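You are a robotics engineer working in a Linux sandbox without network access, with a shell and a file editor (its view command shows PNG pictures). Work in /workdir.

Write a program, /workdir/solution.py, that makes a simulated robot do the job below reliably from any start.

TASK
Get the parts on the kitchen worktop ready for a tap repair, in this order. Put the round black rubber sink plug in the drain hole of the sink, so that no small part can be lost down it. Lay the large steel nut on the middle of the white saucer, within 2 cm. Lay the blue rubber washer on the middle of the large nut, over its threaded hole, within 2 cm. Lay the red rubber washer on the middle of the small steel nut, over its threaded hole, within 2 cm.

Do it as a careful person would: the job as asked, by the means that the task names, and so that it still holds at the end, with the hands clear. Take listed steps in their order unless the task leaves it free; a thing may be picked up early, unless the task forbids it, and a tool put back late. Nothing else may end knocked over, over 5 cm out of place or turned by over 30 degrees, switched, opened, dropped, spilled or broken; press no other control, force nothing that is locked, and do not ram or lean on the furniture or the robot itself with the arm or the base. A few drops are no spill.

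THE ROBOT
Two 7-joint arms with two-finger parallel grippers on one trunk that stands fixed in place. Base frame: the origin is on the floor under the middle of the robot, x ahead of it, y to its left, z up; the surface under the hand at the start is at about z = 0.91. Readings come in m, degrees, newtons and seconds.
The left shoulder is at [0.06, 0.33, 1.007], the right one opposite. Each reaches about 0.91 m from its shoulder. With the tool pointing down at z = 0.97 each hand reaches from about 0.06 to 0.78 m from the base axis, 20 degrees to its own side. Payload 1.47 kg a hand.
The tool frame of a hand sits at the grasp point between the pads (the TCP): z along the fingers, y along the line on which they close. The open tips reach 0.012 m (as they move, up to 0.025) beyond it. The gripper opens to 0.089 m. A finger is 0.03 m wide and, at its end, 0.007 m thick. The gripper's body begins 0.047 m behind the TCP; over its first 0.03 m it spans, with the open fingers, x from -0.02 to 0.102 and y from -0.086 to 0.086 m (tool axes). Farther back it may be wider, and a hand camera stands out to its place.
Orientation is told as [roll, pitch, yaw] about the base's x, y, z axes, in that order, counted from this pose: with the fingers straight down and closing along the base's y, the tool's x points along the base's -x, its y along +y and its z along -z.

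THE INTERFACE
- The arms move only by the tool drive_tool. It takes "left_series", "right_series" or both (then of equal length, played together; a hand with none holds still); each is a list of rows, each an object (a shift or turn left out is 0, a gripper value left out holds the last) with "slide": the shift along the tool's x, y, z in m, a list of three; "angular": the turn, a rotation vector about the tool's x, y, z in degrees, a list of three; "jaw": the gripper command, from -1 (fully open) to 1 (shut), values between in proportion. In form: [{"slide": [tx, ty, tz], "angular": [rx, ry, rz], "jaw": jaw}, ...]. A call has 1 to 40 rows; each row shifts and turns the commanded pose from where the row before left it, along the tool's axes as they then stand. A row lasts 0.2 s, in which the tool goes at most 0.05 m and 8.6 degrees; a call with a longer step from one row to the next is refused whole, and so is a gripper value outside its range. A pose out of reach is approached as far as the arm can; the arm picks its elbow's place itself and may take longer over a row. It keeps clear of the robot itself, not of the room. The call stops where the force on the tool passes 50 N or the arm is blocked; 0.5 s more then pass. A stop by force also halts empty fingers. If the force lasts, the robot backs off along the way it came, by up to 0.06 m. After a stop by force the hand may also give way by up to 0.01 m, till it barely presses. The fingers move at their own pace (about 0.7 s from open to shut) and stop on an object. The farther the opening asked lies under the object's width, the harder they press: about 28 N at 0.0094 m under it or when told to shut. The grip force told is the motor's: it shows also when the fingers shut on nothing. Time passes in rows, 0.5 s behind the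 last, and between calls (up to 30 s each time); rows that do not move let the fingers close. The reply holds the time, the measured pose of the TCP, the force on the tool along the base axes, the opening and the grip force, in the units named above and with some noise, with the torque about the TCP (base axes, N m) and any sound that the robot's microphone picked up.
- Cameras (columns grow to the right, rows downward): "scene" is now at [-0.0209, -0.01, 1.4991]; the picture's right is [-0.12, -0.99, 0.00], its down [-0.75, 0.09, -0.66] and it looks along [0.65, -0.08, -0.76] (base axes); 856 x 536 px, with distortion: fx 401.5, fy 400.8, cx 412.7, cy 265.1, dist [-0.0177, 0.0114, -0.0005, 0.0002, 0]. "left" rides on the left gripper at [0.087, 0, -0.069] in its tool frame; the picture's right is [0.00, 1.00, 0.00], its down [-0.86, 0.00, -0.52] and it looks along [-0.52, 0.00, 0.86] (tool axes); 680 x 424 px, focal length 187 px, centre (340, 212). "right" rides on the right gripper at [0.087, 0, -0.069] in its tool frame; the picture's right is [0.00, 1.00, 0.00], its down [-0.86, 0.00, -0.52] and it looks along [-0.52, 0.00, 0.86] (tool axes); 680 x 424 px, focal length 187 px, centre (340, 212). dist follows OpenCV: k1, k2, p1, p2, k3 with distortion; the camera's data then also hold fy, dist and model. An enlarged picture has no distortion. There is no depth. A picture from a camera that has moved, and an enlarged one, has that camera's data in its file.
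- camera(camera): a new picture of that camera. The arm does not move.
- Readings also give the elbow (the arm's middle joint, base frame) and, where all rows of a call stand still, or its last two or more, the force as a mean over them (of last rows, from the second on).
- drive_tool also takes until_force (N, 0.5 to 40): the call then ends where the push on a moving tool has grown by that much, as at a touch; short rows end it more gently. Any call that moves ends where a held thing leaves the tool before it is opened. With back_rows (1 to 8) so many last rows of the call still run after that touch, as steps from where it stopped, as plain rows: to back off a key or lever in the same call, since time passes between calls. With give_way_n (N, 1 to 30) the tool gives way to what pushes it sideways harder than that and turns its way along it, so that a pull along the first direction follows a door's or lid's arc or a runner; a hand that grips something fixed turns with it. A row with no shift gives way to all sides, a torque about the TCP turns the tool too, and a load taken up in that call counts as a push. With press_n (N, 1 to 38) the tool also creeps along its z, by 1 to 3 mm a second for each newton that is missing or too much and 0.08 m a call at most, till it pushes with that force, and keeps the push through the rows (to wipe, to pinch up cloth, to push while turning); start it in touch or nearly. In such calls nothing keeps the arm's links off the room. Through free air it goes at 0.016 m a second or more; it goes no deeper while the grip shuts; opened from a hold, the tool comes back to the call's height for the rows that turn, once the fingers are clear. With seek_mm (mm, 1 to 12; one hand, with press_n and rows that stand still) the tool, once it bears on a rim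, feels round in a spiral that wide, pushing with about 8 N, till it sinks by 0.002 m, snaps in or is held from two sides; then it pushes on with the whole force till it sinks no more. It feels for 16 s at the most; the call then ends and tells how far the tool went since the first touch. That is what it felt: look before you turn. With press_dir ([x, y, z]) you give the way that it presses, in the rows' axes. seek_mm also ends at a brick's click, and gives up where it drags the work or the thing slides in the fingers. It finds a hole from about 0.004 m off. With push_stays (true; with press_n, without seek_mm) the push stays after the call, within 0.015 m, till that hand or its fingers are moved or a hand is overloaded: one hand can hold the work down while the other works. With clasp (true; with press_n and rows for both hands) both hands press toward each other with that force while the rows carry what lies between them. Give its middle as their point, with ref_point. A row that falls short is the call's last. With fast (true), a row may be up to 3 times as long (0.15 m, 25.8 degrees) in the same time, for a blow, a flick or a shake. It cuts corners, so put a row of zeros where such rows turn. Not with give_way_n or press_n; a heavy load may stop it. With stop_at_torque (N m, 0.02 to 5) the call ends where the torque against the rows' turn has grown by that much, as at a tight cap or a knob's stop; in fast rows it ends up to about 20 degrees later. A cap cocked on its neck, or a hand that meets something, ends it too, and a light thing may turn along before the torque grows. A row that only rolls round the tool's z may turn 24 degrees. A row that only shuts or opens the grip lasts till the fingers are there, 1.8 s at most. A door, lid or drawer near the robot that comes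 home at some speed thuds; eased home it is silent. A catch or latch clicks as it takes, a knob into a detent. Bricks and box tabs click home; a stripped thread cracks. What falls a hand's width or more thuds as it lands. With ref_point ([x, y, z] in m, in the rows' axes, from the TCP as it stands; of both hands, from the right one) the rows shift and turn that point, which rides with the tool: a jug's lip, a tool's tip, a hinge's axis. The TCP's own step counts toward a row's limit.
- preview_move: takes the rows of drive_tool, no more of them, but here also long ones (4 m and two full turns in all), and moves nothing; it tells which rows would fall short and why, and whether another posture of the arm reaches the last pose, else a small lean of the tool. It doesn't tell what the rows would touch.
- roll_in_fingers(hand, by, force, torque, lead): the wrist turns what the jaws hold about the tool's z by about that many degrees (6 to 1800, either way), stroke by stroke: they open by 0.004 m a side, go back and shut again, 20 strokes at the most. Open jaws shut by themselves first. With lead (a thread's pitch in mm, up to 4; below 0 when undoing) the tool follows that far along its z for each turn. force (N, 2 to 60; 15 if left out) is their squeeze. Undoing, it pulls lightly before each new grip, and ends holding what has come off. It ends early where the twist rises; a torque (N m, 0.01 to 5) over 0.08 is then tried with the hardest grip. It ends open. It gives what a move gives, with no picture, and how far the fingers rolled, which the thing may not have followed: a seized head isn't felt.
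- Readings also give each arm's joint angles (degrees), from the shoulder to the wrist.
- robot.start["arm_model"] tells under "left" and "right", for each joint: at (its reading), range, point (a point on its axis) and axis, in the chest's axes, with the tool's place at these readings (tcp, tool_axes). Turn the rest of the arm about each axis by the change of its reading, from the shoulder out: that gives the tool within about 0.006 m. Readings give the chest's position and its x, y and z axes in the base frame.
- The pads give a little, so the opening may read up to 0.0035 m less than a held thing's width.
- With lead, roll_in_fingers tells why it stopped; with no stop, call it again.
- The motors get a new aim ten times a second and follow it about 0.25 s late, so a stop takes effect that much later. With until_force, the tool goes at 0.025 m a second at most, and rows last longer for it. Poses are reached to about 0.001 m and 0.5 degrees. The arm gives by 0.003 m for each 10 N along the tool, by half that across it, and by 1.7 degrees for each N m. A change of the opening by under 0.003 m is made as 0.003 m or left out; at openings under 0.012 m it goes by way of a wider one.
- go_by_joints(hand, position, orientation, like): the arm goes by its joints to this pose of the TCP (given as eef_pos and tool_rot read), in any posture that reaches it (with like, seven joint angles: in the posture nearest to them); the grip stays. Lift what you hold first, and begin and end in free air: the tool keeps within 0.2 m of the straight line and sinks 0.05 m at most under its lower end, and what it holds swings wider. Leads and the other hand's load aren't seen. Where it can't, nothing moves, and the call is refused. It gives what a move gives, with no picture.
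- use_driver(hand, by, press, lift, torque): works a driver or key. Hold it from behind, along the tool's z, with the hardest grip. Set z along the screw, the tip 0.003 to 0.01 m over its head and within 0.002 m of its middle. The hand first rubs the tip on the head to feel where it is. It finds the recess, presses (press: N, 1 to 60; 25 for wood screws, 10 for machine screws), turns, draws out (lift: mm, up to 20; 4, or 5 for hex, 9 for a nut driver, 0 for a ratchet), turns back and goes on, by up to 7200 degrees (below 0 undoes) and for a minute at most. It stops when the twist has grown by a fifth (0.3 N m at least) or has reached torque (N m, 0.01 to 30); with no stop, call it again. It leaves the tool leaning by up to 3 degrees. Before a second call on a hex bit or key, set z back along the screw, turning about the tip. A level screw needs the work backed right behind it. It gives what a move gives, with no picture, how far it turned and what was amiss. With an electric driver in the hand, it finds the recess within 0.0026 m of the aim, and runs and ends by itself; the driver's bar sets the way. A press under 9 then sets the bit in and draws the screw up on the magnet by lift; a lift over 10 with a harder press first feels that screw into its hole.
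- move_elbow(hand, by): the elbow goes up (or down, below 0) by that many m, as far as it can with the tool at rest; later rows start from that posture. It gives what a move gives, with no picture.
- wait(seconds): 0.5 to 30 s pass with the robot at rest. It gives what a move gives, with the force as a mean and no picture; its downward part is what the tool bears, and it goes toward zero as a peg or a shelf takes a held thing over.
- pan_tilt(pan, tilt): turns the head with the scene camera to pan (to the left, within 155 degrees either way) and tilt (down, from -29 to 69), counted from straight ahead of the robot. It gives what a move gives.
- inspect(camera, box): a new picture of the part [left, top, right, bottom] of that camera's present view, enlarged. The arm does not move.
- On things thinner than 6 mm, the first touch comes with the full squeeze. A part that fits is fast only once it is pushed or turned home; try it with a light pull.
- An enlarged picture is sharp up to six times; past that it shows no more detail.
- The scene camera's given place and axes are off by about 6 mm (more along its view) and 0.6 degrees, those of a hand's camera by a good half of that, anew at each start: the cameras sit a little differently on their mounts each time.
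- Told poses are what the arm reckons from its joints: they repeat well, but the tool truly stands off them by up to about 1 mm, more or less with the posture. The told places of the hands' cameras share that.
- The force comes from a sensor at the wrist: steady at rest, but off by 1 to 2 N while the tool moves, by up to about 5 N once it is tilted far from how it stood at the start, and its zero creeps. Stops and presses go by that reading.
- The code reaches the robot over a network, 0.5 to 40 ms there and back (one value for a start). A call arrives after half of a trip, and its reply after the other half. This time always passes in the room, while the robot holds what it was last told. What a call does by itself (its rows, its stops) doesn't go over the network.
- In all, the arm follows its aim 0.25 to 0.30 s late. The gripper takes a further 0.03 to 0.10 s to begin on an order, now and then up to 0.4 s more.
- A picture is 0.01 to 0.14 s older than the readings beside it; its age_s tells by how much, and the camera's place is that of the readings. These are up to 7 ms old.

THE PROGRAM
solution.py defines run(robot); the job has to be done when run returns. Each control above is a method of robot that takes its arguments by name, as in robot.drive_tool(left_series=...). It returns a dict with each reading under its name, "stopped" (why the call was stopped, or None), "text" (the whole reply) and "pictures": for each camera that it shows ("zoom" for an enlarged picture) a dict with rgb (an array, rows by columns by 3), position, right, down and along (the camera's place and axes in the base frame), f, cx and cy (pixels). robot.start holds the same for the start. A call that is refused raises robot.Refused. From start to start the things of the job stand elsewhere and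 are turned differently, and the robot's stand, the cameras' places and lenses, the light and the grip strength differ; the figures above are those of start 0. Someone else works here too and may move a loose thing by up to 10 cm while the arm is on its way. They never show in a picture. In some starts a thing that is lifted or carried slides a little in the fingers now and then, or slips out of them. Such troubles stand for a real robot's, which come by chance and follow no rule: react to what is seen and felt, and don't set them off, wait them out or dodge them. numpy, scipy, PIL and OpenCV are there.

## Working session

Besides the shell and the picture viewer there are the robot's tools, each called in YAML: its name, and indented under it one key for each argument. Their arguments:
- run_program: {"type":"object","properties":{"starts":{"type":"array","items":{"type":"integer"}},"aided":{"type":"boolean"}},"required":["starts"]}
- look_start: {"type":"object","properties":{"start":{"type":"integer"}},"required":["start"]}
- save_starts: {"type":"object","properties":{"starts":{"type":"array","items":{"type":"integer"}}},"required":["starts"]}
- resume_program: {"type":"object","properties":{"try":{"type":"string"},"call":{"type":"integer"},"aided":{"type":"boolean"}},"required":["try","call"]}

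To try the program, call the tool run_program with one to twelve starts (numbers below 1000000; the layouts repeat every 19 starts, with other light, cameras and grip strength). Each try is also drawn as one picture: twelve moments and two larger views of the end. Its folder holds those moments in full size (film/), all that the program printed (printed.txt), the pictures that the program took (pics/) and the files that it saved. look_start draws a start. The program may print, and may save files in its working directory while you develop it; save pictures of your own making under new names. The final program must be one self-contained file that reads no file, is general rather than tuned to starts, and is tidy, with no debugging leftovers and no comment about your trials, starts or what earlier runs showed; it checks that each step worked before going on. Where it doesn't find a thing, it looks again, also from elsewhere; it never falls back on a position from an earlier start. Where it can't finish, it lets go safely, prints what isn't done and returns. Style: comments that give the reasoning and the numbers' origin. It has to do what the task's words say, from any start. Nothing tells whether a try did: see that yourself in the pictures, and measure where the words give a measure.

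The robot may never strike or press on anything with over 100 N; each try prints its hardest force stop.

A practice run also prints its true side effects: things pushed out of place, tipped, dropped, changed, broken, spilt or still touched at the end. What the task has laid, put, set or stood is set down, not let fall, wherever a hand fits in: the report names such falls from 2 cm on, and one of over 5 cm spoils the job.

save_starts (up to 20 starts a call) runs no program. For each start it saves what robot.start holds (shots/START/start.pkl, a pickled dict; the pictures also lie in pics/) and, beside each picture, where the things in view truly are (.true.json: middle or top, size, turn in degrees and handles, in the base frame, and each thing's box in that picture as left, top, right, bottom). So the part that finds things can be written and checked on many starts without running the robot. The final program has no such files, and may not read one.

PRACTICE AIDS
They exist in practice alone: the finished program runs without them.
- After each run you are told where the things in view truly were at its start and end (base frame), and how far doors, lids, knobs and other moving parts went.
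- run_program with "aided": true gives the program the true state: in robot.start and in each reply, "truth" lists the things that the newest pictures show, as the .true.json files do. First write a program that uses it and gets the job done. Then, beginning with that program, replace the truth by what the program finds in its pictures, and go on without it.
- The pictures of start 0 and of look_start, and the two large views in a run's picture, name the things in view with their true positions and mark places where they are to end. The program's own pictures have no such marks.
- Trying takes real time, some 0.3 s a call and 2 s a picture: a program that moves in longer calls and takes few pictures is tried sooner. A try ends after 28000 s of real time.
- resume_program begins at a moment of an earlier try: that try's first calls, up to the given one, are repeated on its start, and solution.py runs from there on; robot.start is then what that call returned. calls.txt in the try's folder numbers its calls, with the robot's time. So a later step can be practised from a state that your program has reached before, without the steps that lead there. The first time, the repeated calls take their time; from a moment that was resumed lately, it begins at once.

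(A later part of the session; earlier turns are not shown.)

View /workdir/runs/043_start284/film.png

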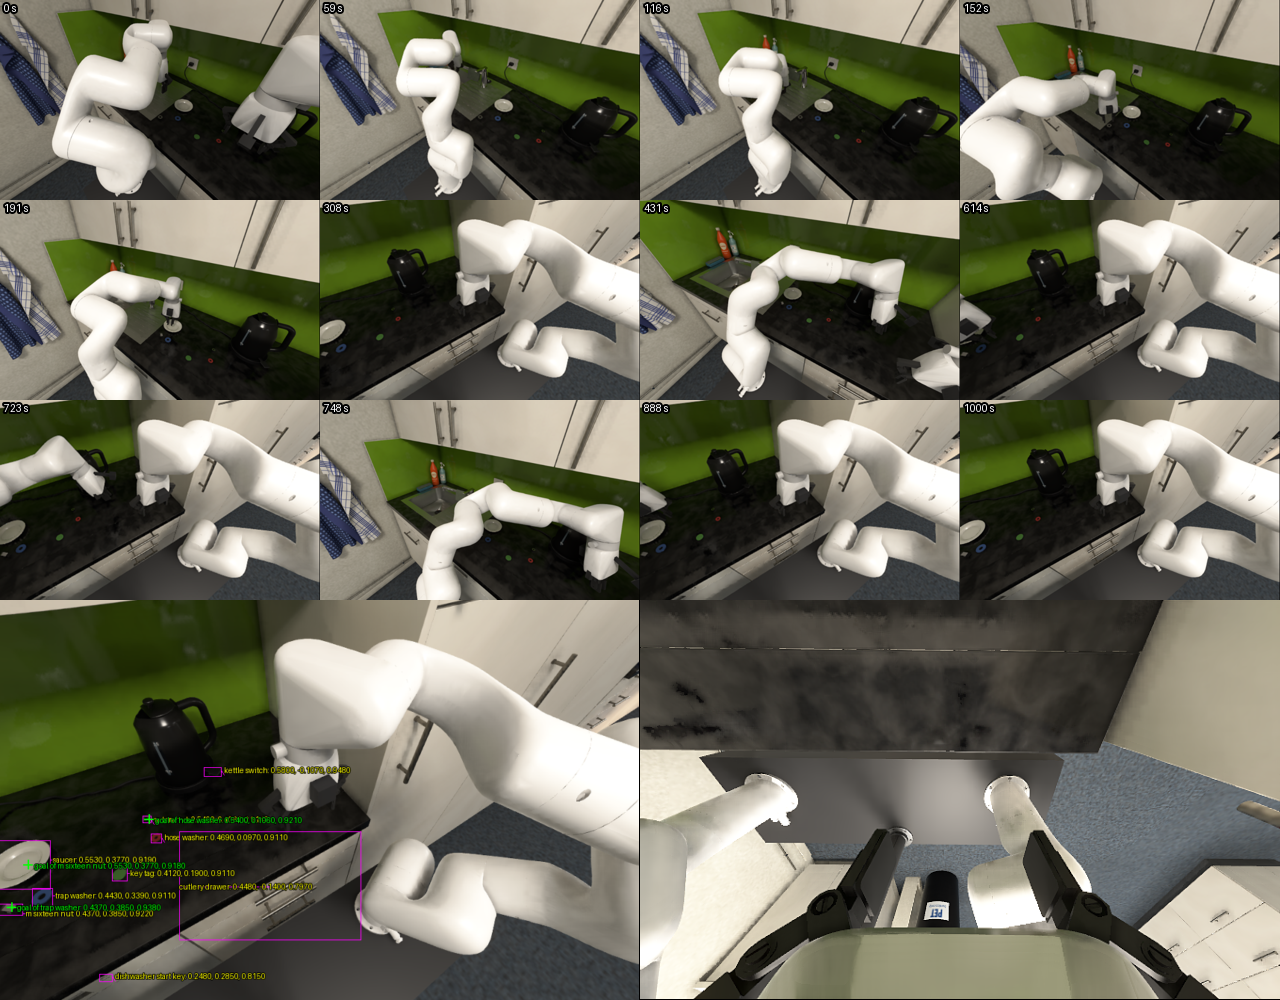

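```bash
cd /workdir && ls runs/043_start284/pics/*.png | head -90 | xargs -n1 basename | tr '\n' ' '; echo; cat src/40_things.py
```

```text
000_left.png 000_right.png 000_scene.png 001_left.png 002_right.png 019_zoom.png 020_zoom.png 021_zoom.png 027_zoom.png 029_zoom.png 031_zoom.png 032_zoom.png 034_zoom.png 046_zoom.png 056_zoom.png 058_zoom.png 069_zoom.png 078_zoom.png 079_zoom.png 081_zoom.png 083_scene.png 084_zoom.png 086_scene.png 087_zoom.png 088_zoom.png 089_zoom.png 095_zoom.png 097_zoom.png 106_zoom.png 107_zoom.png 108_zoom.png 110_zoom.png 111_zoom.png 112_zoom.png 113_zoom.png 115_zoom.png 116_zoom.png 119_scene.png 120_zoom.png 122_scene.png 123_zoom.png 124_zoom.png 126_scene.png 127_zoom.png 129_zoom.png 131_zoom.png 134_zoom.png 136_zoom.png 138_zoom.png 143_zoom.png 145_zoom.png 148_zoom.png 152_zoom.png 155_zoom.png 159_zoom.png 164_zoom.png 169_zoom.png 171_zoom.png 173_zoom.png 178_zoom.png 182_zoom.png 187_zoom.png 191_zoom.png 196_zoom.png 198_zoom.png 200_zoom.png 205_zoom.png 209_zoom.png 213_zoom.png 216_zoom.png 220_zoom.png 224_zoom.png 228_zoom.png 230_scene.png 231_zoom.png 232_zoom.png 233_zoom.png 234_zoom.png 235_zoom.png 236_zoom.png 237_zoom.png 239_scene.png 240_zoom.png 242_scene.png 243_zoom.png 244_zoom.png 245_zoom.png 247_scene.png 248_zoom.png 250_zoom.png 
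# --------------------------------------------------------------------------------------------------
# The loose things and how they are held. Sizes were measured in enlarged pictures.
# --------------------------------------------------------------------------------------------------

@dataclass(frozen=True)
class Grasp:
    width: float        # of the part between the fingers
    opening: float      # of the fingers on their way down
    squeeze: float      # how much under the width they are asked to shut: 8 N on rubber, 28 N on steel
    ledge: float        # height of what the open fingertips come down on
    gap: float          # by which the fingertips rise again; off a thin ring they would ride over it
    slant: float        # by how much the edge of a tilted fingertip may rise where it holds
    tilts: range        # degrees
    tilt_cost: float    # metres of room that a radian less of tilt is worth
    rolls: tuple = (0,)
    shares: tuple = (0,)    # places along the pads, from -1 to 1
    narrowed: float = 0     # opening at which they feel down again, in case they have met a step


@dataclass(frozen=True)
class Kind:
    name: str
    radius: float
    height: float
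    outlines: tuple     # the level outlines by which it is known: distance from its axis, height
    colour: str
    least_fit: float    # between the fit that it has in pictures and that of other shapes of its colour
    sides: int = 0      # 0 if it is round
    top: tuple = ()     # where other things may lie on it: distances from its axis, heights there
    leans: tuple = (0, 0)   # degrees between which it may lean after a fall
    grasp: Grasp = None


@dataclass
class Sighting:
    foot: np.ndarray    # the middle of its underside
    turn: float = 0.0   # heading that a flat of a nut faces
    size: float = 1.0   # over 1 if it looks larger, and so is nearer, than was supposed
    fit: float = 1.0    # share of its outlines that the picture bore out
    lean: np.ndarray = field(default_factory=partial(np.zeros, 3))      # a rotation vector, from level

    @property
    def axes(self):
        return Rotation.from_rotvec(self.lean).as_matrix()

    @property
    def tilt(self):
        return np.linalg.norm(self.lean)


# The plug is taken by its knob, which allows the steep tilts that get under and behind the tap.
PLUG = Kind("sink plug", 0.027, 0.026, ((0.026, 0.005), (0.0076, 0.0245)), "black", 0.4, leans=(0, 25),
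            grasp=Grasp(0.015, 0.028, 0.009, 0.007, 0, 0.008, range(-35, 66, 10), 0.004, (-25, 0, 25)))
# On its back it rests on knob and rim, leaning by 46 degrees, and is taken across the disc.
TIPPED_PLUG = Kind("tipped plug", 0.027, 0.005, ((0.0255, 0.005),), "black", 0.6, leans=(38, 55),
                   grasp=Grasp(0.053, 0.07, 0.007, -0.015, 0, 0.003, range(20, 81, 10), -0.05))
LARGE_NUT = Kind("large nut", 0.0145, 0.013, ((0.0126, 0.0125), (0.006, 0.0125)), "steel", 0.4, sides=6,
                 top=((0, 0.0135), (0.013, 0.013)), leans=(0, 35),
                 grasp=Grasp(0.025, 0.041, 0.009, 0, 0.004, 0.004, range(-30, 31, 10), 0.08))
SMALL_NUT = Kind("small nut", 0.009, 0.008, ((0.008, 0.0075), (0.0036, 0.0075)), "steel", 0.52, sides=6,
                 top=((0, 0.0085), (0.008, 0.008)))
RING_GRASP = partial(Grasp, squeeze=0.0036, ledge=0, gap=0, slant=0.0015, tilts=range(-32, 33, 8),
                     tilt_cost=0.08, shares=(-0.6, 0, 0.6))
BLUE_WASHER = Kind("blue washer", 0.0175, 0.003, ((0.0175, 0.002), (0.0069, 0.002)), "blue", 0.3,
                   leans=(0, 48), grasp=RING_GRASP(0.0342, 0.048, narrowed=0.0385))
RED_WASHER = Kind("red washer", 0.012, 0.003, ((0.0118, 0.002), (0.0046, 0.002)), "red", 0.3,
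                  leans=(0, 48), grasp=RING_GRASP(0.0228, 0.037, narrowed=0.027))
SAUCER = Kind("saucer", 0.06, 0.018, ((0.0585, 0.0145), (0.0343, 0.0045)), "white", 0.3,
              top=((0.037, 0.038, 0.06), (0.0045, 0.0088, 0.018)))      # floor, step and slope, as felt
DRAIN = Kind("drain", 0.035, 0.0, ((0.0343, 0.0), (0.0207, 0.0)), "steel", 0.35, top=((0.035,), (0.0,)))
# The key tag is no part of the job, but the fingers must miss it.
KEY_TAG = Kind("key tag", 0.016, 0.003, ((0.0155, 0.002),), "green", 0.5)

WASHERS = (BLUE_WASHER, RED_WASHER)
LOOSE = (PLUG, SAUCER, LARGE_NUT, SMALL_NUT, *WASHERS, KEY_TAG)

# A thing, where it goes, and how far off the middle it may lie. That is less than the task's 0.02,
# so that the plug covers the whole hole and the washers lie firmly over the threads.
Step = namedtuple("Step", "kind target tolerance")
STEPS = (Step(PLUG, DRAIN, 0.005), Step(LARGE_NUT, SAUCER, 0.01),
         Step(BLUE_WASHER, LARGE_NUT, 0.008), Step(RED_WASHER, SMALL_NUT, 0.006))

FEEL = 0.008            # the last stretch, which is made straight down and by touch
HOVER = 0.036           # from here the hand's camera has the thing in the middle of its picture
HEADINGS = np.arange(0, 360, 15)


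def all_stances(headings, tilts, rolls=(0,), shares=(0,)):
    """Ways to hold a thing: rows of heading, tilt, roll, and where along the pads it sits (-1 to 1)."""
    return np.stack(np.meshgrid(headings, tilts, rolls, shares), -1).reshape(-1, 4) * (DEG, DEG, DEG, 1)


def upright(tilt):
    """The axis of a held thing, in the tool's axes; the pads square it up, whatever the roll."""
    return np.stack([np.sin(tilt), 0 * tilt, -np.cos(tilt)], -1)


def foot_in_tool(kind, stances):
    """Where the foot of a well-held thing is, in the tool's axes.

    A tilted fingertip has one corner lowest; the thing has to be near enough to that corner
    for the pad to reach down its side. Of two rolled fingers, one comes down before the other.
    """
    grasp, (_, tilt, roll, share) = kind.grasp, stances.T
    way, rise = np.where(tilt < 0, -1, 1), np.abs(np.tan(tilt)) + 1e-6
    first, last = -grasp.slant * rise, np.minimum(FINGER_WIDTH * np.cos(tilt), grasp.slant / rise)
    ahead = (way * (first + last) + share * (last - first)) / 2
    below = grasp.ledge + grasp.gap + (grasp.opening / 2 + FINGER_TIP) * np.abs(np.sin(roll))
    return np.stack([ahead * np.cos(tilt) - below * np.sin(tilt) - way * FINGER_WIDTH / 2, 0 * tilt,
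                     ahead * np.sin(tilt) + below * np.cos(tilt) + tip_length(grasp.width)], -1)


def approaches(kind, place, stances, held=None):
    """For each stance: the pose to hover at, halfway, where feeling begins, and with the thing in place."""
    empty = held is None
    held = foot_in_tool(kind, stances) if empty else held
    axes = place.axes @ tool_axes(np.insert(stances[:, :3], [0, 0, 0], 0, axis=1))
    gripped = 0.75 * kind.height                # the height at which rolled fingers straddle it
    middle = np.einsum("nij,nj->ni", axes, held + gripped * upright(stances[:, 1]))
    poses = as_poses(place.foot + gripped * place.axes[:, 2] - middle, axes)
    # Back out along the fingers, but rise enough to travel even when they lie nearly flat.
    back = -HOVER * axes[..., 2]
    back[:, 2] = np.maximum(back[:, 2], 0.024)
    hover = shifted(poses, 0.005 * UP + back)
    # A held thing may have slid down in the fingers, so feeling begins higher with one.
    near = shifted(poses, (1 if empty else 2) * FEEL * UP)
    return np.stack([hover, (hover + near) / 2, near, poses], 1)


def squared(kind, sighting, stances):
    """The stances turned by as little as it takes for the pads to meet two flats of a nut."""
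    stances = np.array(stances)
    if kind.sides:
        pitch = 2 * np.pi / kind.sides
        stances[..., 0] -= (stances[..., 0] - sighting.turn) % pitch - pitch / 2
    return stances


def fingertips(poses, grasp):
    """Points (poses, points, 3) that the fingertips sweep as they close."""
    outer = (grasp.narrowed or grasp.opening) / 2 + FINGER_TIP
    points = np.array([(x * FINGER_WIDTH, side * y, tip_length(grasp.width)) for side in (-1, 1)
                       for x in np.linspace(-0.5, 0.5, 9) for y in (grasp.width / 2, outer)])
    return poses[:, None, :3] + points @ tool_axes(poses).swapaxes(1, 2)


def finger_room(poses, opening, neighbours):
    """Room between the fingertips and (kind, sighting) pairs; those are seen closely, so it counts triple."""
    axes = tool_axes(poses)
    tips = poses[:, :3] + tip_length(opening) * axes[..., 2]
    room = np.full(len(poses), AMPLE_ROOM)
    for kind, sighting in neighbours:
        offset = (sighting.foot - tips) * (1, 1, 0)
        across = np.abs((offset * axes[..., 1]).sum(1))
        along = np.sqrt(np.maximum((offset ** 2).sum(1) - across ** 2, 0))
        outer = opening / 2 + FINGER_TIP + 0.4 * kind.height
        distance = np.hypot(np.maximum(along - FINGER_WIDTH / 2, 0), np.maximum(across - outer, 0))
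        room = np.minimum(room, LEAST_ROOM + 3 * (distance - kind.radius))
    return room
```

```bash
cd /workdir && cat src/50_vision.py
```

```text
# --------------------------------------------------------------------------------------------------
# Seeing. Steel mirrors its surroundings and the worktop glares, so brightness says little. Things
# are found by their outlines instead: by how well the edges in a picture run along them.
# --------------------------------------------------------------------------------------------------

COLOURS = {             # the rubber's own ratios are about 2; a camera's colour cast stays under 1.2
    "red": lambda r, g, b: r > 1.5 * np.maximum(g, b),
    "blue": lambda r, g, b: b > 1.5 * r,
    "green": lambda r, g, b: g > 1.3 * np.maximum(r, b),
    "black": lambda r, g, b: np.max([r, g, b], 0) < 110,
    "white": lambda r, g, b: np.min([r, g, b], 0) > 100,
    "steel": lambda r, g, b: (r < 1.5 * g) & (b < 1.5 * r),
}
ASKEW = 12 * DEG        # a level thing is seen to lean by up to 7 degrees
FINGER_EDGES = np.array([                       # in the tool's axes, from the middle of the pad's end
    [(0.015, 0.0025, 0), (0.015, 0.0065, 0)], [(0.015, 0.007, -0.001), (0.015, 0.007, -0.016)],     # blade
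    [(0.014, 0, -0.001), (-0.014, 0, -0.001)], [(-0.014, 0, -0.001), (-0.014, 0, -0.036)],          # pad
    [(0.01, 0.0085, -0.012), (0.01, 0.0125, -0.012)], [(0.01, 0.013, -0.013), (0.01, 0.013, -0.03)],  # rib
])


def project(picture, points):
    """Columns and rows at which a picture shows points; far outside it for those behind the camera."""
    offset = points - np.array(picture["position"])
    depth = np.maximum(offset @ picture["along"], 1e-6)
    x, y = (np.clip(offset @ picture[axis] / depth, -9, 9) for axis in ("right", "down"))
    k1, k2, p1, p2, k3 = picture.get("dist", np.zeros(5))
    r2 = np.minimum(x * x + y * y, 2)
    radial = 1 + r2 * (k1 + r2 * (k2 + r2 * k3))
    x, y = (x * radial + 2 * p1 * x * y + p2 * (r2 + 2 * x * x),
            y * radial + 2 * p2 * x * y + p1 * (r2 + 2 * y * y))
    return picture["cx"] + picture["f"] * x, picture["cy"] + picture.get("fy", picture["f"]) * y


def edge_field(image, seen=True):
    """Edges as complex numbers: twice the angle of the colour gradient, so that light on dark
    equals dark on light, and a length that nears 1 where the gradient stands out of the grain."""
    image = cv2.GaussianBlur(np.sqrt(image.astype(np.float32) + 4), (0, 0), 0.8)
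    gradient = cv2.Sobel(image, -1, 1, 0) + 1j * cv2.Sobel(image, -1, 0, 1)
    energy = (np.abs(gradient) ** 2).sum(2)
    seen = np.broadcast_to(seen, energy.shape)
    grain = 6 * np.median(energy[seen]) if seen.any() else 0
    # Weighing against the strongest edge close by keeps the ridge of a strong edge narrow.
    scale = 0.8 * energy + 0.2 * cv2.dilate(energy, np.ones((5, 5))) + grain + 0.1
    return seen * (gradient ** 2).sum(2) / scale


def camera_error(picture, position, axes, opening):
    """How far a hand's camera sits from its told place, in the tool's axes, and how well that fits.

    The fingers are in every picture at a known place, so the camera is shifted till their edges
    lie on the edges seen. What its tilt adds is nearly the same for a thing just past the fingers.
    """
    lines = FINGER_EDGES + (0, opening / 2, tip_length(opening))
    starts, ends = np.vstack([lines, lines * (1, -1, 1)]).swapaxes(0, 1)
    points = position + np.linspace(starts, ends, 11)[1:-1] @ axes.T
    u, v = project(picture, points)
    across = -np.exp(2j * np.arctan2(v[-1] - v[0], u[-1] - u[0]))
    sharp = edge_field(picture["rgb"])
    error = np.zeros(3)
    for step, count, blur in ((0.0007, 12, 2), (0.00015, 8, 0)):
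        steps = np.arange(-count, count + 1) * step
        errors = error + np.stack(np.meshgrid(steps, steps, steps), -1).reshape(-1, 3)
        u, v = project(picture, points - (errors @ axes.T)[:, None, None])
        edges = ndimage.map_coordinates(ndimage.gaussian_filter(sharp, blur), (v, u), order=1)
        fits = (edges / across).real.mean((1, 2))
        error = errors[fits.argmax()]
    return error, fits.max()


class Plan:
    """A picture laid flat on a square in the room: rows run along the x of its axes, columns along y."""

    def __init__(self, picture, middle, reach, cell, axes=np.eye(3)):
        self.cell, self.count = cell, int(np.ceil(reach / cell))
        self.steps = np.arange(-self.count, self.count + 1) * cell
        points = middle + np.stack(np.meshgrid(self.steps, self.steps, indexing="ij"), -1) @ axes.T[:2]
        u, v = project(picture, points)
        image = picture["rgb"]
        pixels = cell * picture["f"] / np.linalg.norm(middle - picture["position"])
        if pixels > 1.3:
            image = cv2.GaussianBlur(image, (0, 0), 0.4 * pixels)
        self.image = cv2.remap(image.astype(np.float32), u.astype(np.float32), v.astype(np.float32),
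                               cv2.INTER_LINEAR, borderMode=cv2.BORDER_REPLICATE)
        self.seen = (u > 3) & (u < image.shape[1] - 4) & (v > 3) & (v < image.shape[0] - 4)
        self.edges = edge_field(self.image, self.seen)

    def fit(self, corners):
        """For every cell, the share of a polygon (corners in x, y), put there, that edges bear out."""
        sides = np.roll(corners, -1, 0) - corners
        lengths = np.linalg.norm(sides, axis=1)
        count = int(2 * lengths.max() / self.cell) + 1
        half = int(np.abs(corners).max() / self.cell) + 2
        cells = half + (corners + (np.arange(count)[:, None, None] + 0.5) / count * sides) / self.cell
        across = -np.exp(2j * np.arctan2(*sides.T)) * lengths / lengths.sum() / count
        stencil, low = np.zeros((2 * half + 1, 2 * half + 1), complex), np.floor(cells).astype(int)
        for near in np.ndindex(2, 2):
            np.add.at(stencil, tuple((low + near).T), (across * np.abs(1 - (cells - low) - near).prod(2)).T)
        return sum(cv2.filter2D(part(self.edges).astype(np.float32), -1, part(stencil),
                                borderType=cv2.BORDER_CONSTANT) for part in (np.real, np.imag))

    def peaks(self, scores, reach):
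        """Yield the cells of the best scores within reach of the middle, and their exact offsets from it."""
        offsets = np.abs(self.steps)
        rest = np.where(np.maximum.outer(offsets, offsets) <= reach, scores, -np.inf)
        while rest.max() > -np.inf:
            row, column = np.unravel_index(rest.argmax(), rest.shape)
            around = scores[row - 1:row + 2, column - 1:column + 2]
            fraction = np.array(ndimage.center_of_mass(np.maximum(around - around.mean(), 1e-9))) - 1
            yield (row, column), np.append((fraction + (row, column) - self.count) * self.cell, 0)
            rest[max(row - 6, 0):row + 7, max(column - 6, 0):column + 7] = -np.inf


def polygon(distance, sides=0, turn=0.0):
    """Corners round the origin, with the sides at this distance; without sides, a circle."""
    sides = sides or 40
    angles = turn + (np.arange(sides) + 0.5) * 2 * np.pi / sides
    return distance / np.cos(np.pi / sides) * np.column_stack([np.cos(angles), np.sin(angles)])


def matches(picture, kind, guess, reach, cell, turns, sizes):
    """Yield the places round a guess where a picture has the outlines of a thing, the best fit first."""
    cell = max(cell, 0.7 * np.linalg.norm(guess.foot - picture["position"]) / picture["f"])
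    distances, heights = np.transpose(kind.outlines)
    axes, side = guess.axes, reach + 1.2 * kind.radius + 4 * cell
    plans = [Plan(picture, guess.foot + height * axes[:, 2], side, cell, axes) for height in heights]
    shapes = [(turn, size) for turn in (turns if kind.sides else [0]) for size in sizes]
    # A long outline is less often matched by chance than a short one, so it weighs more.
    fits = np.array([np.average([plan.fit(polygon(size * distance, kind.sides, turn))
                                 for plan, distance in zip(plans, distances)], 0, np.sqrt(distances))
                     for turn, size in shapes])
    for (row, column), offset in plans[0].peaks(fits.max(0), reach):
        best = fits[:, row, column].argmax()
        yield Sighting(guess.foot + axes @ offset, *shapes[best], fits[best, row, column], guess.lean)


def colour_share(picture, kind, sighting):
    """How much of the ring just inside the outer outline has the colour of the thing."""
    distance, height = kind.outlines[0]
    ring = np.insert(polygon(0.75 * distance), 2, height, axis=1) @ sighting.axes.T
    u, v = project(picture, sighting.foot + ring)
    image = np.moveaxis(cv2.blur(picture["rgb"], (2, 2)), 2, 0)
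    colours = (ndimage.map_coordinates(channel, (v, u), float, order=0, mode="nearest") for channel in image)
    return COLOURS[kind.colour](*colours).mean()


def leans_round(kind, lean, step, count):
    """A grid of leans round this one, as far as the thing can have them."""
    steps = step * np.arange(-count, count + 1)
    leans = lean + np.array([(x, y, 0) for x in steps for y in steps])
    tilts = np.linalg.norm(leans, axis=1) / DEG
    return leans[(tilts >= kind.leans[0]) & (tilts <= kind.leans[1])]


def spot(picture, kind, around, reach, settle=lambda guess: guess, doubt=None, leeway=0.04):
    """The sighting of a thing within reach of a point and about level with it, or None.

    settle moves a guess to the height at which it would rest. If the thing may lean, doubt tells
    how unlikely a lean is, since a ring looks alike at two of them. The thing may look larger or
    smaller by the leeway, as its distance is not exactly known.
    """
    def sizes(step):
        return 1 + step * np.arange(-int(leeway / step), int(leeway / step) + 1)

    def worth(sighting):
        return sighting.fit - (doubt(sighting) if doubt else 0)

    def best_lean(guess, step, count, reach, turns):
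        return max((next(matches(picture, kind, settle(replace(guess, lean=lean)), reach, rough, turns, [1]))
                    for lean in leans_round(kind, guess.lean, step, count)), key=worth)

    rough, all_turns, near_turns = kind.radius / 16, np.arange(0, 60, 10) * DEG, np.arange(-6, 7, 3) * DEG
    guesses = islice(matches(picture, kind, Sighting(around), reach, rough, all_turns, sizes(0.05)), 10)
    guesses = [guess for guess in guesses if guess.fit > kind.least_fit / (3 if doubt else 2)
               and colour_share(picture, kind, guess) > 0.2]
    sightings = []
    for guess in guesses[:3]:
        if doubt:
            guess = best_lean(guess, 15 * DEG, 3, 0.6 * kind.radius, all_turns)
            guess = best_lean(guess, 5 * DEG, 2, 0.3 * kind.radius, guess.turn + near_turns[::2])
            if guess.tilt < ASKEW:              # so slight a lean counts only if the ground calls for it
                guess = min(replace(guess, lean=np.zeros(3)), guess, key=doubt)
        sighting = next(matches(picture, kind, settle(guess), kind.radius / 7, kind.radius / 40,
                                guess.turn + near_turns, sizes(0.013)))
        if worth(sighting) > kind.least_fit and colour_share(picture, kind, sighting) > 0.5:
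            sightings.append(sighting)
    return max(sightings, key=worth, default=None)


def spot_on_edge(picture, kind, around, reach):
    """The sighting of a washer that stands on its edge, or None. From above it is a streak of its colour."""
    plan = Plan(picture, around + kind.radius * UP, reach, 0.0007)
    coloured = COLOURS[kind.colour](*np.moveaxis(plan.image, 2, 0)).astype(np.uint8)
    for outline in cv2.findContours(coloured, cv2.RETR_EXTERNAL, cv2.CHAIN_APPROX_NONE)[0]:
        cells = cv2.boxPoints(cv2.minAreaRect(outline))[:, ::-1]
        corners = np.insert((cells - plan.count) * plan.cell, 2, 0, axis=1)
        across, along = sorted(np.diff(corners[:3], axis=0), key=np.linalg.norm)
        breadth, length = np.linalg.norm([across, along], axis=1)
        if abs(length / (2 * kind.radius) - 1) < 0.2 and 0.002 < breadth < 0.6 * length:
            return Sighting(around + corners.mean(0), lean=90 * DEG * along / length)
    return None


def spot_flange(picture, drain, plug):
    """The drain's sighting, renewed by the rim of its flange if that can be made out round the plug."""
    plan = Plan(picture, drain.foot, 0.05, DRAIN.radius / 40)
    x, y, _ = plug.foot - drain.foot
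    # The plug's own edge would pass for a part of the rim.
    plan.edges[np.hypot.outer(plan.steps - x, plan.steps - y) < PLUG.radius + 0.002] = 0
    fits = plan.fit(polygon(DRAIN.outlines[0][0]))
    cell, offset = next(plan.peaks(fits, 0.01))
    return Sighting(drain.foot + offset) if fits[cell] > 0.2 else drain      # half hidden, it fits by 0.3


def spot_sink(pictures, around, reach):
    """By what factor the best place for the drain fits better than the next, and its x and y."""
    plan, *others = (Plan(picture, np.append(around, SHEET_Z), reach + 0.8, 0.006) for picture in pictures)
    plan.edges += sum(other.edges for other in others)
    sides = [side for x0, x1, y0, y1 in (WORKTOP, SHEET, BASIN) for side in
             np.array([(x0, y0), (x1, y0), (x1, y1), (x0, y1)])[[(0, 1), (1, 2), (2, 3), (3, 0)], :]]
    # With the root, a glimpse of every side counts for more than a full view of a few.
    fits = sum(np.sqrt(np.maximum(plan.fit(side), 0)) for side in sides)
    (best, offset), (second, _) = islice(plan.peaks(fits, reach), 2)
    return fits[best] / fits[second], tuple(around + offset[:2])
```

```bash
cd /workdir && sed -n 1,420p src/60_job.py
```

```text
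# --------------------------------------------------------------------------------------------------
# The job
# --------------------------------------------------------------------------------------------------

SINK_RANGE = np.array([0.55, 0.3]), 0.9         # middle and reach of where a sink could be worked at
PATCHES = (                                     # of the counter, from the drain; the likeliest first
    (-0.13, -0.65), (-0.13, -0.92), (0.07, -0.37), (0.2, -0.25), (0.14, -0.68),
    (0.2, -0.44), (-0.15, -0.35), (0.0, 0.0), (-0.13, -1.15),
)
PATCH_REACH = 0.17
MOVED_BY = 0.13                                 # someone may move a thing by 0.1; the rest is margin
FREE_SPOTS = [(x, y) for x in (-0.14, -0.06) for y in (-0.26, -0.34, -0.42, -0.58, -0.66, -0.74, -0.82)]
ATTEMPTS = 10                                   # for one step
TURNED_OVER = -40 * DEG                         # tilted back any further, the camera meets the worktop
PLUG_PUSH = 12                                  # N, with which the plug is pressed on to the drain

Hold = namedtuple("Hold", "hand kind tilt foot")    # the foot is in the tool's axes


class Job:
    def __init__(self, robot):
        self.robot = robot
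        self.readings = dict(robot.start)
        self.scene = robot.start["pictures"]["scene"]       # the head's present view
        self.kitchen = Kitchen()
        self.hands = left, right = [Hand(robot, self.readings, name, self.kitchen) for name in HANDS]
        left.other, right.other = right, left
        self.known = {}         # kind: its latest sighting
        self.lost = {}          # kind: where it was last, if it has been moved and is not yet laid
        self.mistaken = []      # (kind, foot) that a close look did not bear out
        self.missed = []        # (foot, heading) where a grasp, or the look before it, failed
        self.done = []          # the steps
        self.held = None        # a Hold while something is in the fingers

    # Taking pictures ------------------------------------------------------------------------------

    def enlarge(self, camera, view, point, reach):
        """An enlarged picture of what lies within reach of the point in the camera's present view."""
        rows, columns = view["rgb"].shape[:2]
        u, v = project(view, point + reach * np.array([(1, 0, 0), (-1, 0, 0), (0, 1, 0), (0, -1, 0)]))
        share = np.clip(max(np.ptp(u) / columns, np.ptp(v) / rows), 1 / 6, 1)
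        left = np.clip((u.min() + u.max() - share * columns) / 2, 0, (1 - share) * columns)
        top = np.clip((v.min() + v.max() - share * rows) / 2, 0, (1 - share) * rows)
        box = [int(edge) for edge in (left, top, left + share * columns, top + share * rows)]
        return self.robot.inspect(camera=camera, box=box)["pictures"]["zoom"]

    def hand_view(self, hand, point, reach):
        x, y, z = hand.axes.T
        cos, sin = np.cos(CAMERA_SQUINT), np.sin(CAMERA_SQUINT)
        view = {**self.robot.start["pictures"][hand.name], "position": hand.eye,
                "right": y, "down": -cos * x - sin * z, "along": cos * z - sin * x}
        picture = self.enlarge(hand.name, view, point, reach)
        return {**picture, "position": picture["position"] + hand.axes @ hand.camera_error}

    def calibrate(self, hand):
        """Place a hand's camera by its empty fingers, unless they have been seen against a bright ground."""
        if hand.camera_fit < 0.6:
            picture = self.hand_view(hand, hand.position + 0.015 * hand.axes[:, 2], 0.035)
            error, fit = camera_error(picture, hand.position, hand.axes, hand.opening)
            if fit > hand.camera_fit:
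                hand.camera_error, hand.camera_fit = hand.camera_error + error, fit

    def turn_head(self, point):
        x, y, z = point - self.robot.start["pictures"]["scene"]["position"]
        self.robot.pan_tilt(pan=float(np.arctan2(y, x) / DEG),
                            tilt=float(min(np.arctan2(-z, np.hypot(x, y)) / DEG, 69)))
        self.scene = self.robot.camera(camera="scene")["pictures"]["scene"]
        return self.scene

    def head_view(self, point, reach):
        """An enlarged picture from the head, which turns only if the point is far off its axis."""
        offset = point - self.scene["position"]
        if offset @ self.scene["along"] < np.cos(20 * DEG) * np.linalg.norm(offset):
            self.turn_head(point)
        return self.enlarge("scene", self.scene, point, reach)

    def go_and_see(self, point, swing=0):
        """Take a hand to where its camera has the point in sight, swung round it from straight behind."""
        poses = np.array([[*point, heading * DEG, tilt * DEG, 0] for heading in range(0, 360, 20)
                          for tilt in (0, 20, 40, 55)] * 2)
        axes = tool_axes(poses)
        # The line of sight passes 20 degrees above the fingers, through the free half of the picture.
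        sight = axes @ (-np.sin(10 * DEG), 0, np.cos(10 * DEG))
        eyes = point - np.repeat((0.3, 0.22), len(poses) // 2)[:, None] * sight
        poses[:, :3] = eyes - axes @ CAMERA_IN_TOOL
        merits = []
        for hand in self.hands:
            x, y, _ = point - hand.arm.shoulder
            liking = (0.05 * self.kitchen.share_in_sight(eyes, point) - 0.005 * poses[:, 4]
                      + 0.008 * np.cos(poses[:, 3] - np.arctan2(y, x) - swing * DEG)
                      - 0.03 * np.hypot(x, y) - 0.012 * hand.parked)
            merits.append(merit(hand.planner(alone=True).rate(poses[:, None]), liking))
        hand, merits = max(zip(self.hands, merits), key=lambda pair: pair[1].max())
        hand.other.park()
        hand.travel(poses[:, None], merits)
        return hand

    def views(self, places, reach):
        """Pictures of these places: first those that need no arm to move, then from several sides."""
        for place in places:
            for hand in self.hands:
                if not hand.parked and np.linalg.norm(hand.position - place) < 0.2:
                    yield self.hand_view(hand, place, reach), place
            yield self.head_view(place, reach), place
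        for swing in (0, 70, -70):
            for place in places:
                with suppress(Setback):
                    yield self.hand_view(self.go_and_see(place, swing), place, reach), place
            self.mistaken.clear()

    # Keeping track of the things ------------------------------------------------------------------

    def on_surface(self, xy):
        return np.array([*xy[:2], self.kitchen.surface(xy)])

    def ground(self, kind, points):
        """Height of what is under these points; a thing that is carried may get on to the saucer or a nut."""
        height = self.kitchen.surface(points)
        for other, sighting in self.known.items():
            if kind.grasp and other.top and other is not kind:
                distance = np.linalg.norm(points[..., :2] - sighting.foot[:2], axis=-1)
                height = np.maximum(height, sighting.foot[2] + np.interp(distance, *other.top, right=-1))
        return height

    def settle(self, kind, eye, guess):
        """The guess, moved along the line of sight till it comes to rest; if askew, on its lowest edge."""
        ray = guess.foot - eye
        heights = np.arange(BASIN_Z, min(eye[2], WORKTOP_Z + 0.04), 0.0005)[::-1]
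        feet = guess.foot + np.outer(heights - guess.foot[2], ray / ray[2])
        edge = kind.radius * guess.axes @ np.cross(guess.lean, UP) / (guess.tilt + 1e-9)
        rest = self.ground(kind, feet + edge) - edge[2]
        if guess.tilt < ASKEW:
            rest = np.maximum(rest, self.ground(kind, feet))
        return replace(guess, foot=feet[np.argmax(heights < rest + 0.0003)])

    def doubt(self, kind, sighting):
        """A thing comes to rest as low as it can; a lean that would hold it higher is unlikely."""
        if kind is TIPPED_PLUG:                 # face on it looks alike at many leans, so the last one stays
            return 0.15 * np.linalg.norm(sighting.lean - self.known.get(kind, sighting).lean)
        leans = np.vstack([sighting.lean, leans_round(kind, np.zeros(3), 10 * DEG, 5)])
        underside = np.vstack([polygon(share * kind.radius, 16) for share in (0.4, 0.65, 0.9)])
        offsets = underside @ Rotation.from_rotvec(leans).as_matrix().swapaxes(1, 2)[:, :2]
        heights = (self.ground(kind, sighting.foot + offsets) - offsets[..., 2]).max(1)
        return 0.22 * (heights[0] - heights.min()) / kind.radius

    def sight(self, picture, kind, around, reach):
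        """Look for a resting thing in a picture. One that has been handled may lie askew."""
        askew = kind is TIPPED_PLUG or kind.grasp and kind in self.lost
        return spot(picture, kind, around, reach, partial(self.settle, kind, picture["position"]),
                    partial(self.doubt, kind) if askew else None)

    def scan(self, picture, around, reach, kinds):
        """Note those of these things that a picture shows, but no part of the robot that looks like one."""
        body = np.vstack([hand.balls() for hand in self.hands])
        eye = np.array(picture["position"])
        for kind in kinds:
            sighting = self.sight(picture, kind, around, reach)
            if sighting is None or any(other is kind and np.linalg.norm(foot - sighting.foot) < 0.02
                                       for other, foot in self.mistaken):
                continue
            start = eye + 0.04 * (sighting.foot - eye) / np.linalg.norm(sighting.foot - eye)
            if (from_line(body[:, :3], start, sighting.foot) > body[:, 3]).all():
                self.known[kind] = sighting

    def lying_about(self):
        """The loose things that are neither held nor laid where they belong."""
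        laid = [step.kind for step in self.done]
        return [kind for kind in LOOSE if kind not in laid and not (self.held and self.held.kind is kind)]

    def find(self, kind):
        """The thing's sighting; if there is none, it is searched for, first round where it was last."""
            places = [self.on_surface(self.kitchen.origin[:2] + patch) for patch in PATCHES]
            if kind in self.lost:
                last = self.on_surface(self.lost[kind])
                places = [last] + sorted(places, key=lambda place: np.linalg.norm(place - last))
            elif kind is PLUG:
                places.sort(key=lambda place: place[2] != SHEET_Z)
            for picture, place in self.views(places, PATCH_REACH):
                self.scan(picture, place, PATCH_REACH, [k for k in self.lying_about() if k not in self.known])
                if kind in WASHERS and kind in self.lost and kind not in self.known:
                    with reported():
                        self.check_on_edge(picture, kind, place)
                if kind in self.known:
                    break
                if kind is PLUG and kind in self.lost:
                    self.scan(picture, place, PATCH_REACH, [TIPPED_PLUG])
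                    if TIPPED_PLUG in self.known:
                        raise Setback("the sink plug lies on its back")
            else:
                raise NotFound(f"the {kind.name} was not found")
        return self.known[kind]

    def forget(self, kind, place):
        """Note that a thing is somewhere round this place, which undoes the step that laid it."""
        self.known.pop(kind, None)
        self.lost[kind] = place
        self.done = [step for step in self.done if step.kind is not kind]

    def look_closely(self, hand, kind):
        """Renew the sightings of a thing under the hand and of its neighbours, and return its own."""
        around = self.known[kind].foot
        picture = self.hand_view(hand, around, max(0.05, kind.radius + 0.02))
        sighting = (self.sight(picture, kind, around, 0.03)
                    or self.sight(self.hand_view(hand, around, 0.2), kind, around, MOVED_BY))
        if sighting is None:
            self.mistaken.append((kind, around))
            self.forget(kind, around)
            raise Setback(f"the {kind.name} is not where it was seen")
        self.known[kind] = sighting
        self.scan(picture, self.on_surface(around), 0.06, [k for k in self.lying_about() if k is not kind])
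        return sighting

    def look_at_held(self):
        """See where the thing is in the fingers, as it may have slid; its size tells its distance."""
        hand, kind, _, foot = self.held
        around = hand.position + hand.axes @ foot
        picture = self.hand_view(hand, around, kind.radius + 0.015)
        sighting = spot(picture, kind, around, 0.018, leeway=0.11)
        if sighting is not None:
            seen = picture["position"] + (sighting.foot - picture["position"]) / sighting.size
            self.held = self.held._replace(foot=(seen - hand.position) @ hand.axes)

    # Picking up -----------------------------------------------------------------------------------

    def rate(self, planner, kind, place, stances, held=None):
        """Room of approaches to a place, with the furniture and with the things that lie beside it."""
        options = approaches(kind, place, stances, held)
        neighbours = [(other, sighting) for other, sighting in self.known.items() if other is not kind
                      and sighting.foot[2] + other.height > place.foot[2] - 0.002
                      and np.linalg.norm(sighting.foot[:2] - place.foot[:2]) > other.radius]
        beside = finger_room(options[:, -1], kind.grasp.opening, neighbours)
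        # Brushing past a loose thing is bad, but no reason to give up.
        return np.minimum(planner.rate(options), np.maximum(beside, LEAST_ROOM + 0.001 * np.exp(beside)))

    def held_up(self, kind, stances):
        """By what share of a thing's height the sink's sheet, the saucer or a nut may hold the tips up."""
        tips = fingertips(approaches(kind, self.known[kind], stances)[:, -1], kind.grasp)
        ground = self.ground(kind, tips + np.insert(polygon(0.002, 6), 2, 0, axis=1)[:, None, None]).max(0)
        return np.maximum(ground - tips[..., 2] + kind.grasp.gap, 0).max(1) / kind.height

    @staticmethod
    def ease(hand, foot, stances):
        """Liking for headings that keep the wrist unwound, and for few turns of it."""
        x, y, _ = foot - hand.arm.shoulder
        return 0.002 * np.cos(stances[:, 0] - np.arctan2(y, x)) + 0.001 * np.cos(stances[:, 0] - hand.pose[3])

    def grasps(self, hand, kind, seat):
        """Stances in which a hand might take a thing, and their merits."""
        grasp, thing = kind.grasp, self.known[kind]
        planner = hand.planner(grasp.opening, alone=True)
        at_seat = self.rate(planner, kind, seat, all_stances(HEADINGS, grasp.tilts))
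        at_seat = at_seat.reshape(len(grasp.tilts), -1).max(1)

        def judge(stances):
            room = self.rate(planner, kind, thing, stances)
            later = np.interp(stances[:, 1] / DEG, grasp.tilts, at_seat)
            # A grasp that does not fit at the seat costs a stop on the way and a second grasp.
            cost = np.where(later >= 1.5 * LEAST_ROOM, 0.4 * (AMPLE_ROOM - later), 0.012)
            cost += np.abs(stances[:, 1:]) @ (grasp.tilt_cost, 0.02, 0.003)
            hover = approaches(kind, thing, stances)[:, 0]
            eyes = hover[:, :3] + tool_axes(hover) @ CAMERA_IN_TOOL
            cost += 0.03 * (1 - self.kitchen.share_in_sight(eyes, thing.foot)) + 0.004 * hand.parked
            # A look from under 50 degrees tells poorly how far off the thing lies.
            steep = (eyes - thing.foot)[:, 2] / np.linalg.norm(eyes - thing.foot, axis=1)
            cost += 0.03 * np.maximum(np.sin(50 * DEG) - steep, 0) + 0.06 * self.held_up(kind, stances)
            for foot, heading in self.missed:
                if np.linalg.norm(foot - thing.foot) < 0.01:
                    cost += 0.01 * np.cos(stances[:, 0] - heading) ** 8
            # The less room there is, the more it alone counts.
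            return room, (self.ease(hand, thing.foot, stances) - cost) * np.maximum(room / AMPLE_ROOM, 0.2)

        stances = squared(kind, thing, all_stances(HEADINGS, grasp.tilts, grasp.rolls, grasp.shares))
        stances = np.unique(stances.round(6), axis=0)
        room, liking = judge(stances)
        # In a tight place the room is in a narrow range, which is sought round the best stances so far.
        limits = [(end(grasp.tilts) * DEG, end(grasp.rolls) * DEG, end(-0.6, 0.6)) for end in (min, max)]
        for spread in (1, 0.6, 0.3) if kind is PLUG and room.max() > -0.03 else ():
            best = stances[np.argsort(room + liking)[-10:]].repeat(20, axis=0)
            more = RANDOM.normal(best, spread * np.array([0.15, 0.1, 0.1, 0.5]))
            more[:, 1:] = np.clip(more[:, 1:], *limits)
            stances = np.vstack([stances, more])
            room, liking = np.hstack([(room, liking), judge(more)])
        return stances, merit(room, liking, TIGHT_ROOM)

    def hover_over(self, kind, seat):
        """Bring open fingers over a thing, till two looks in a row agree; return the hand and its stance."""
        for choosy in (True, True, False, False):
            thing = self.find(kind)
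            hand, stances, merits = max(((hand, *self.grasps(hand, kind, seat)) for hand in self.hands),
                                        key=lambda choice: choice[2].max())
            hand.other.park()
            hand.set_opening(kind.grasp.opening)
            try:
                stance = stances[[hand.travel(approaches(kind, thing, stances), merits)]]
            except NoWay:
                # Seen from afar, it may be 0.02 off, and so seem to lie in a tighter place than it does.
                hand.park()
                self.look_closely(self.go_and_see(thing.foot), kind)
                continue
            # A new sighting may call for another stance, but the going to and fro has to end.
            room = self.rate(hand.planner(), kind, thing, stance)[0] if choosy else TIGHT_ROOM
            least = min(LEAST_ROOM, room - 0.001)
            most = self.held_up(kind, stance)[0] + (0.4 if choosy else np.inf)
            self.calibrate(hand)
            for look in range(3):
                try:
                    before, thing = thing, self.look_closely(hand, kind)
                except Setback:
                    self.missed.append((thing.foot, stance[0, 0]))
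                    raise
                stance, shift = squared(kind, thing, stance), np.linalg.norm(thing.foot - before.foot)
                if (shift > 0.025 or self.rate(hand.planner(), kind, thing, stance)[0] < least
                        or self.held_up(kind, stance)[0] > most):
                    break
                if look and shift < 0.003:
                    return hand, stance
                hand.go(approaches(kind, thing, stance)[0, 0])
        raise Setback(f"no hand could be lined up with the {kind.name}")

    def pick(self, kind, seat):
        grasp = kind.grasp
        hand, stance = self.hover_over(kind, seat)
        if self.on_slope(kind):
            self.sweep_in(hand, kind)
            hand, stance = self.hover_over(kind, seat)
        hover, _, near, _ = approaches(kind, self.known[kind], stance)[0]
        hand.go(near)
        # Beside a washer that lies on a nut the fingertips touch nothing, and stop 0.004 under it.
        bottom = near[2] - FEEL - grasp.gap - 0.004
        hand.feel_down(near[2] - bottom)
        if grasp.narrowed:
            hand.set_opening(grasp.narrowed)
            hand.feel_down(hand.aim[2] - bottom)
        if grasp.gap:
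            hand.go(shifted(hand.aim, grasp.gap * UP))
        hand.set_opening(grasp.width - grasp.squeeze)
        if hand.holding and abs(hand.opening - grasp.width) < 0.005:
            self.take_up(hand, kind, stance)
        else:
            hand.set_opening(grasp.opening)
        hand.go(near)
        hand.go(hover)
        if not self.held:
            self.missed.append((self.known[kind].foot, stance[0, 0]))
            raise Setback(f"the fingers missed the {kind.name}")

    def on_slope(self, kind):
        """Whether a washer lies snug on the saucer's slope, where the fingertips cannot get at its edge."""
        if kind not in WASHERS or SAUCER not in self.known:
            return False
        distance, height = self.off_middle(kind, SAUCER), (self.known[kind].foot - self.known[SAUCER].foot)[2]
        return (0.027 < distance < SAUCER.radius                            # too far out for its floor
                and height < np.interp(distance, *SAUCER.top) + 0.005)      # and not propped on the nut

    def sweep_in(self, hand, kind):
        """Push a washer down the slope to the saucer's floor, with a corner of the shut fingers."""
        middle, distance = self.known[SAUCER].foot, self.off_middle(kind, SAUCER)
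        outward = (self.known[kind].foot - middle) * (1, 1, 0) / distance
        (_, inner, outer), (_, low, high) = SAUCER.top
        slope = (high - low) / (outer - inner)
        # The corner runs 0.001 over the slope, and the rest of the fingertips is raised off it.
        ends = np.array([[distance + kind.radius + 0.008], [inner - 0.001]])
        corners = middle + ends * outward + (low + 0.001 + slope * (ends - inner)) * UP
        options = []
        for way in (1, -1):
            angles = np.arctan2(way * outward[1], way * outward[0]), way * (np.arctan(slope) + 5 * DEG), 0
            poses = np.column_stack([corners, [angles] * 2])
            poses[:, :3] -= tool_axes(poses) @ (-way * FINGER_WIDTH / 2, 0, tip_length(0))
            options.append([shifted(poses[0], 0.025 * UP), *poses, shifted(poses[1], HOVER * UP)])
        options = np.array(options)
        hand.set_opening(0)
        for pose in options[hand.travel(options, merit(hand.planner().rate(options), 0, TIGHT_ROOM)), 1:]:
            hand.go(pose)
        self.known[kind] = Sighting(corners[1] - kind.radius * outward)
        if LARGE_NUT in self.known and self.off_middle(LARGE_NUT, SAUCER) < inner:      # it gets pushed too
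            self.look_closely(self.go_and_see(middle), LARGE_NUT)

    def check_on_edge(self, picture, kind, around):
        """A washer that fell may stand on its edge. If a picture suggests so, look at it from above."""
        streak = spot_on_edge(picture, kind, around, PATCH_REACH)
        if streak is not None:
            around = self.on_surface(streak.foot)
            hand = self.go_and_see(around)
            picture = self.hand_view(hand, around, 0.06)
            self.scan(picture, around, 0.04, [kind])
            streak = spot_on_edge(picture, kind, around, 0.05)
            if kind not in self.known and streak is not None:
                self.tip_over(hand, kind, streak)

    def tip_over(self, hand, kind, washer):
        """Push a standing washer over with the shut fingers, to its freer side."""
        axis = washer.axes[:, 2]
        headings = np.arctan2(axis[1], axis[0]) + np.arange(0, 360, 90) * DEG
        options, liking = [], []
        for way, heading, tilt in product((axis, -axis), headings, np.arange(-24, 37, 12) * DEG):
            tips = washer.foot + np.outer((-0.026, 0.003), way)
            swept = np.linspace(*tips, 5)[:, None] + np.insert(polygon(FINGER_WIDTH / 2), 2, 0, axis=1)
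            # Pushed high up, it topples before it slides; the tips have to pass over saucer and nuts.
            tips[:, 2] = max(self.ground(kind, washer.foot) + 1.4 * kind.radius,
                             self.ground(kind, swept).max() + 0.002 + FINGER_WIDTH / 2 * abs(np.sin(tilt)))
            poses = np.column_stack([tips, [(heading, tilt, 0)] * 2])
            start, end = shifted(poses, -tip_length(0) * tool_axes(poses)[..., 2])
            options.append([shifted(start, HOVER * UP), start, end, shifted(end, HOVER * UP)])
            landing = washer.foot + np.outer((1, 2, 3), kind.radius * way)
            liking.append(-np.mean(self.ground(kind, landing) + 0.1 * self.fall(landing)) - 0.02 * abs(tilt))
        options = np.array(options)
        hand.set_opening(0)
        best = hand.travel(options, merit(hand.planner().rate(options), liking, TIGHT_ROOM))
        for pose in options[best, 1:]:
            hand.go(pose)
        self.known[kind] = Sighting(washer.foot)
        self.look_closely(hand, kind)

    def take_up(self, hand, kind, stance):
        """Note that the hand holds the thing, which from now on counts as a part of it."""
        tilt, foot = stance[0, 1], foot_in_tool(kind, stance)[0]
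        if kind is TIPPED_PLUG:
            tilt, foot = TURNED_OVER, foot - 0.025 * upright(TURNED_OVER)       # the bottom of its rim
        self.held = Hold(hand, kind, tilt, foot)
```

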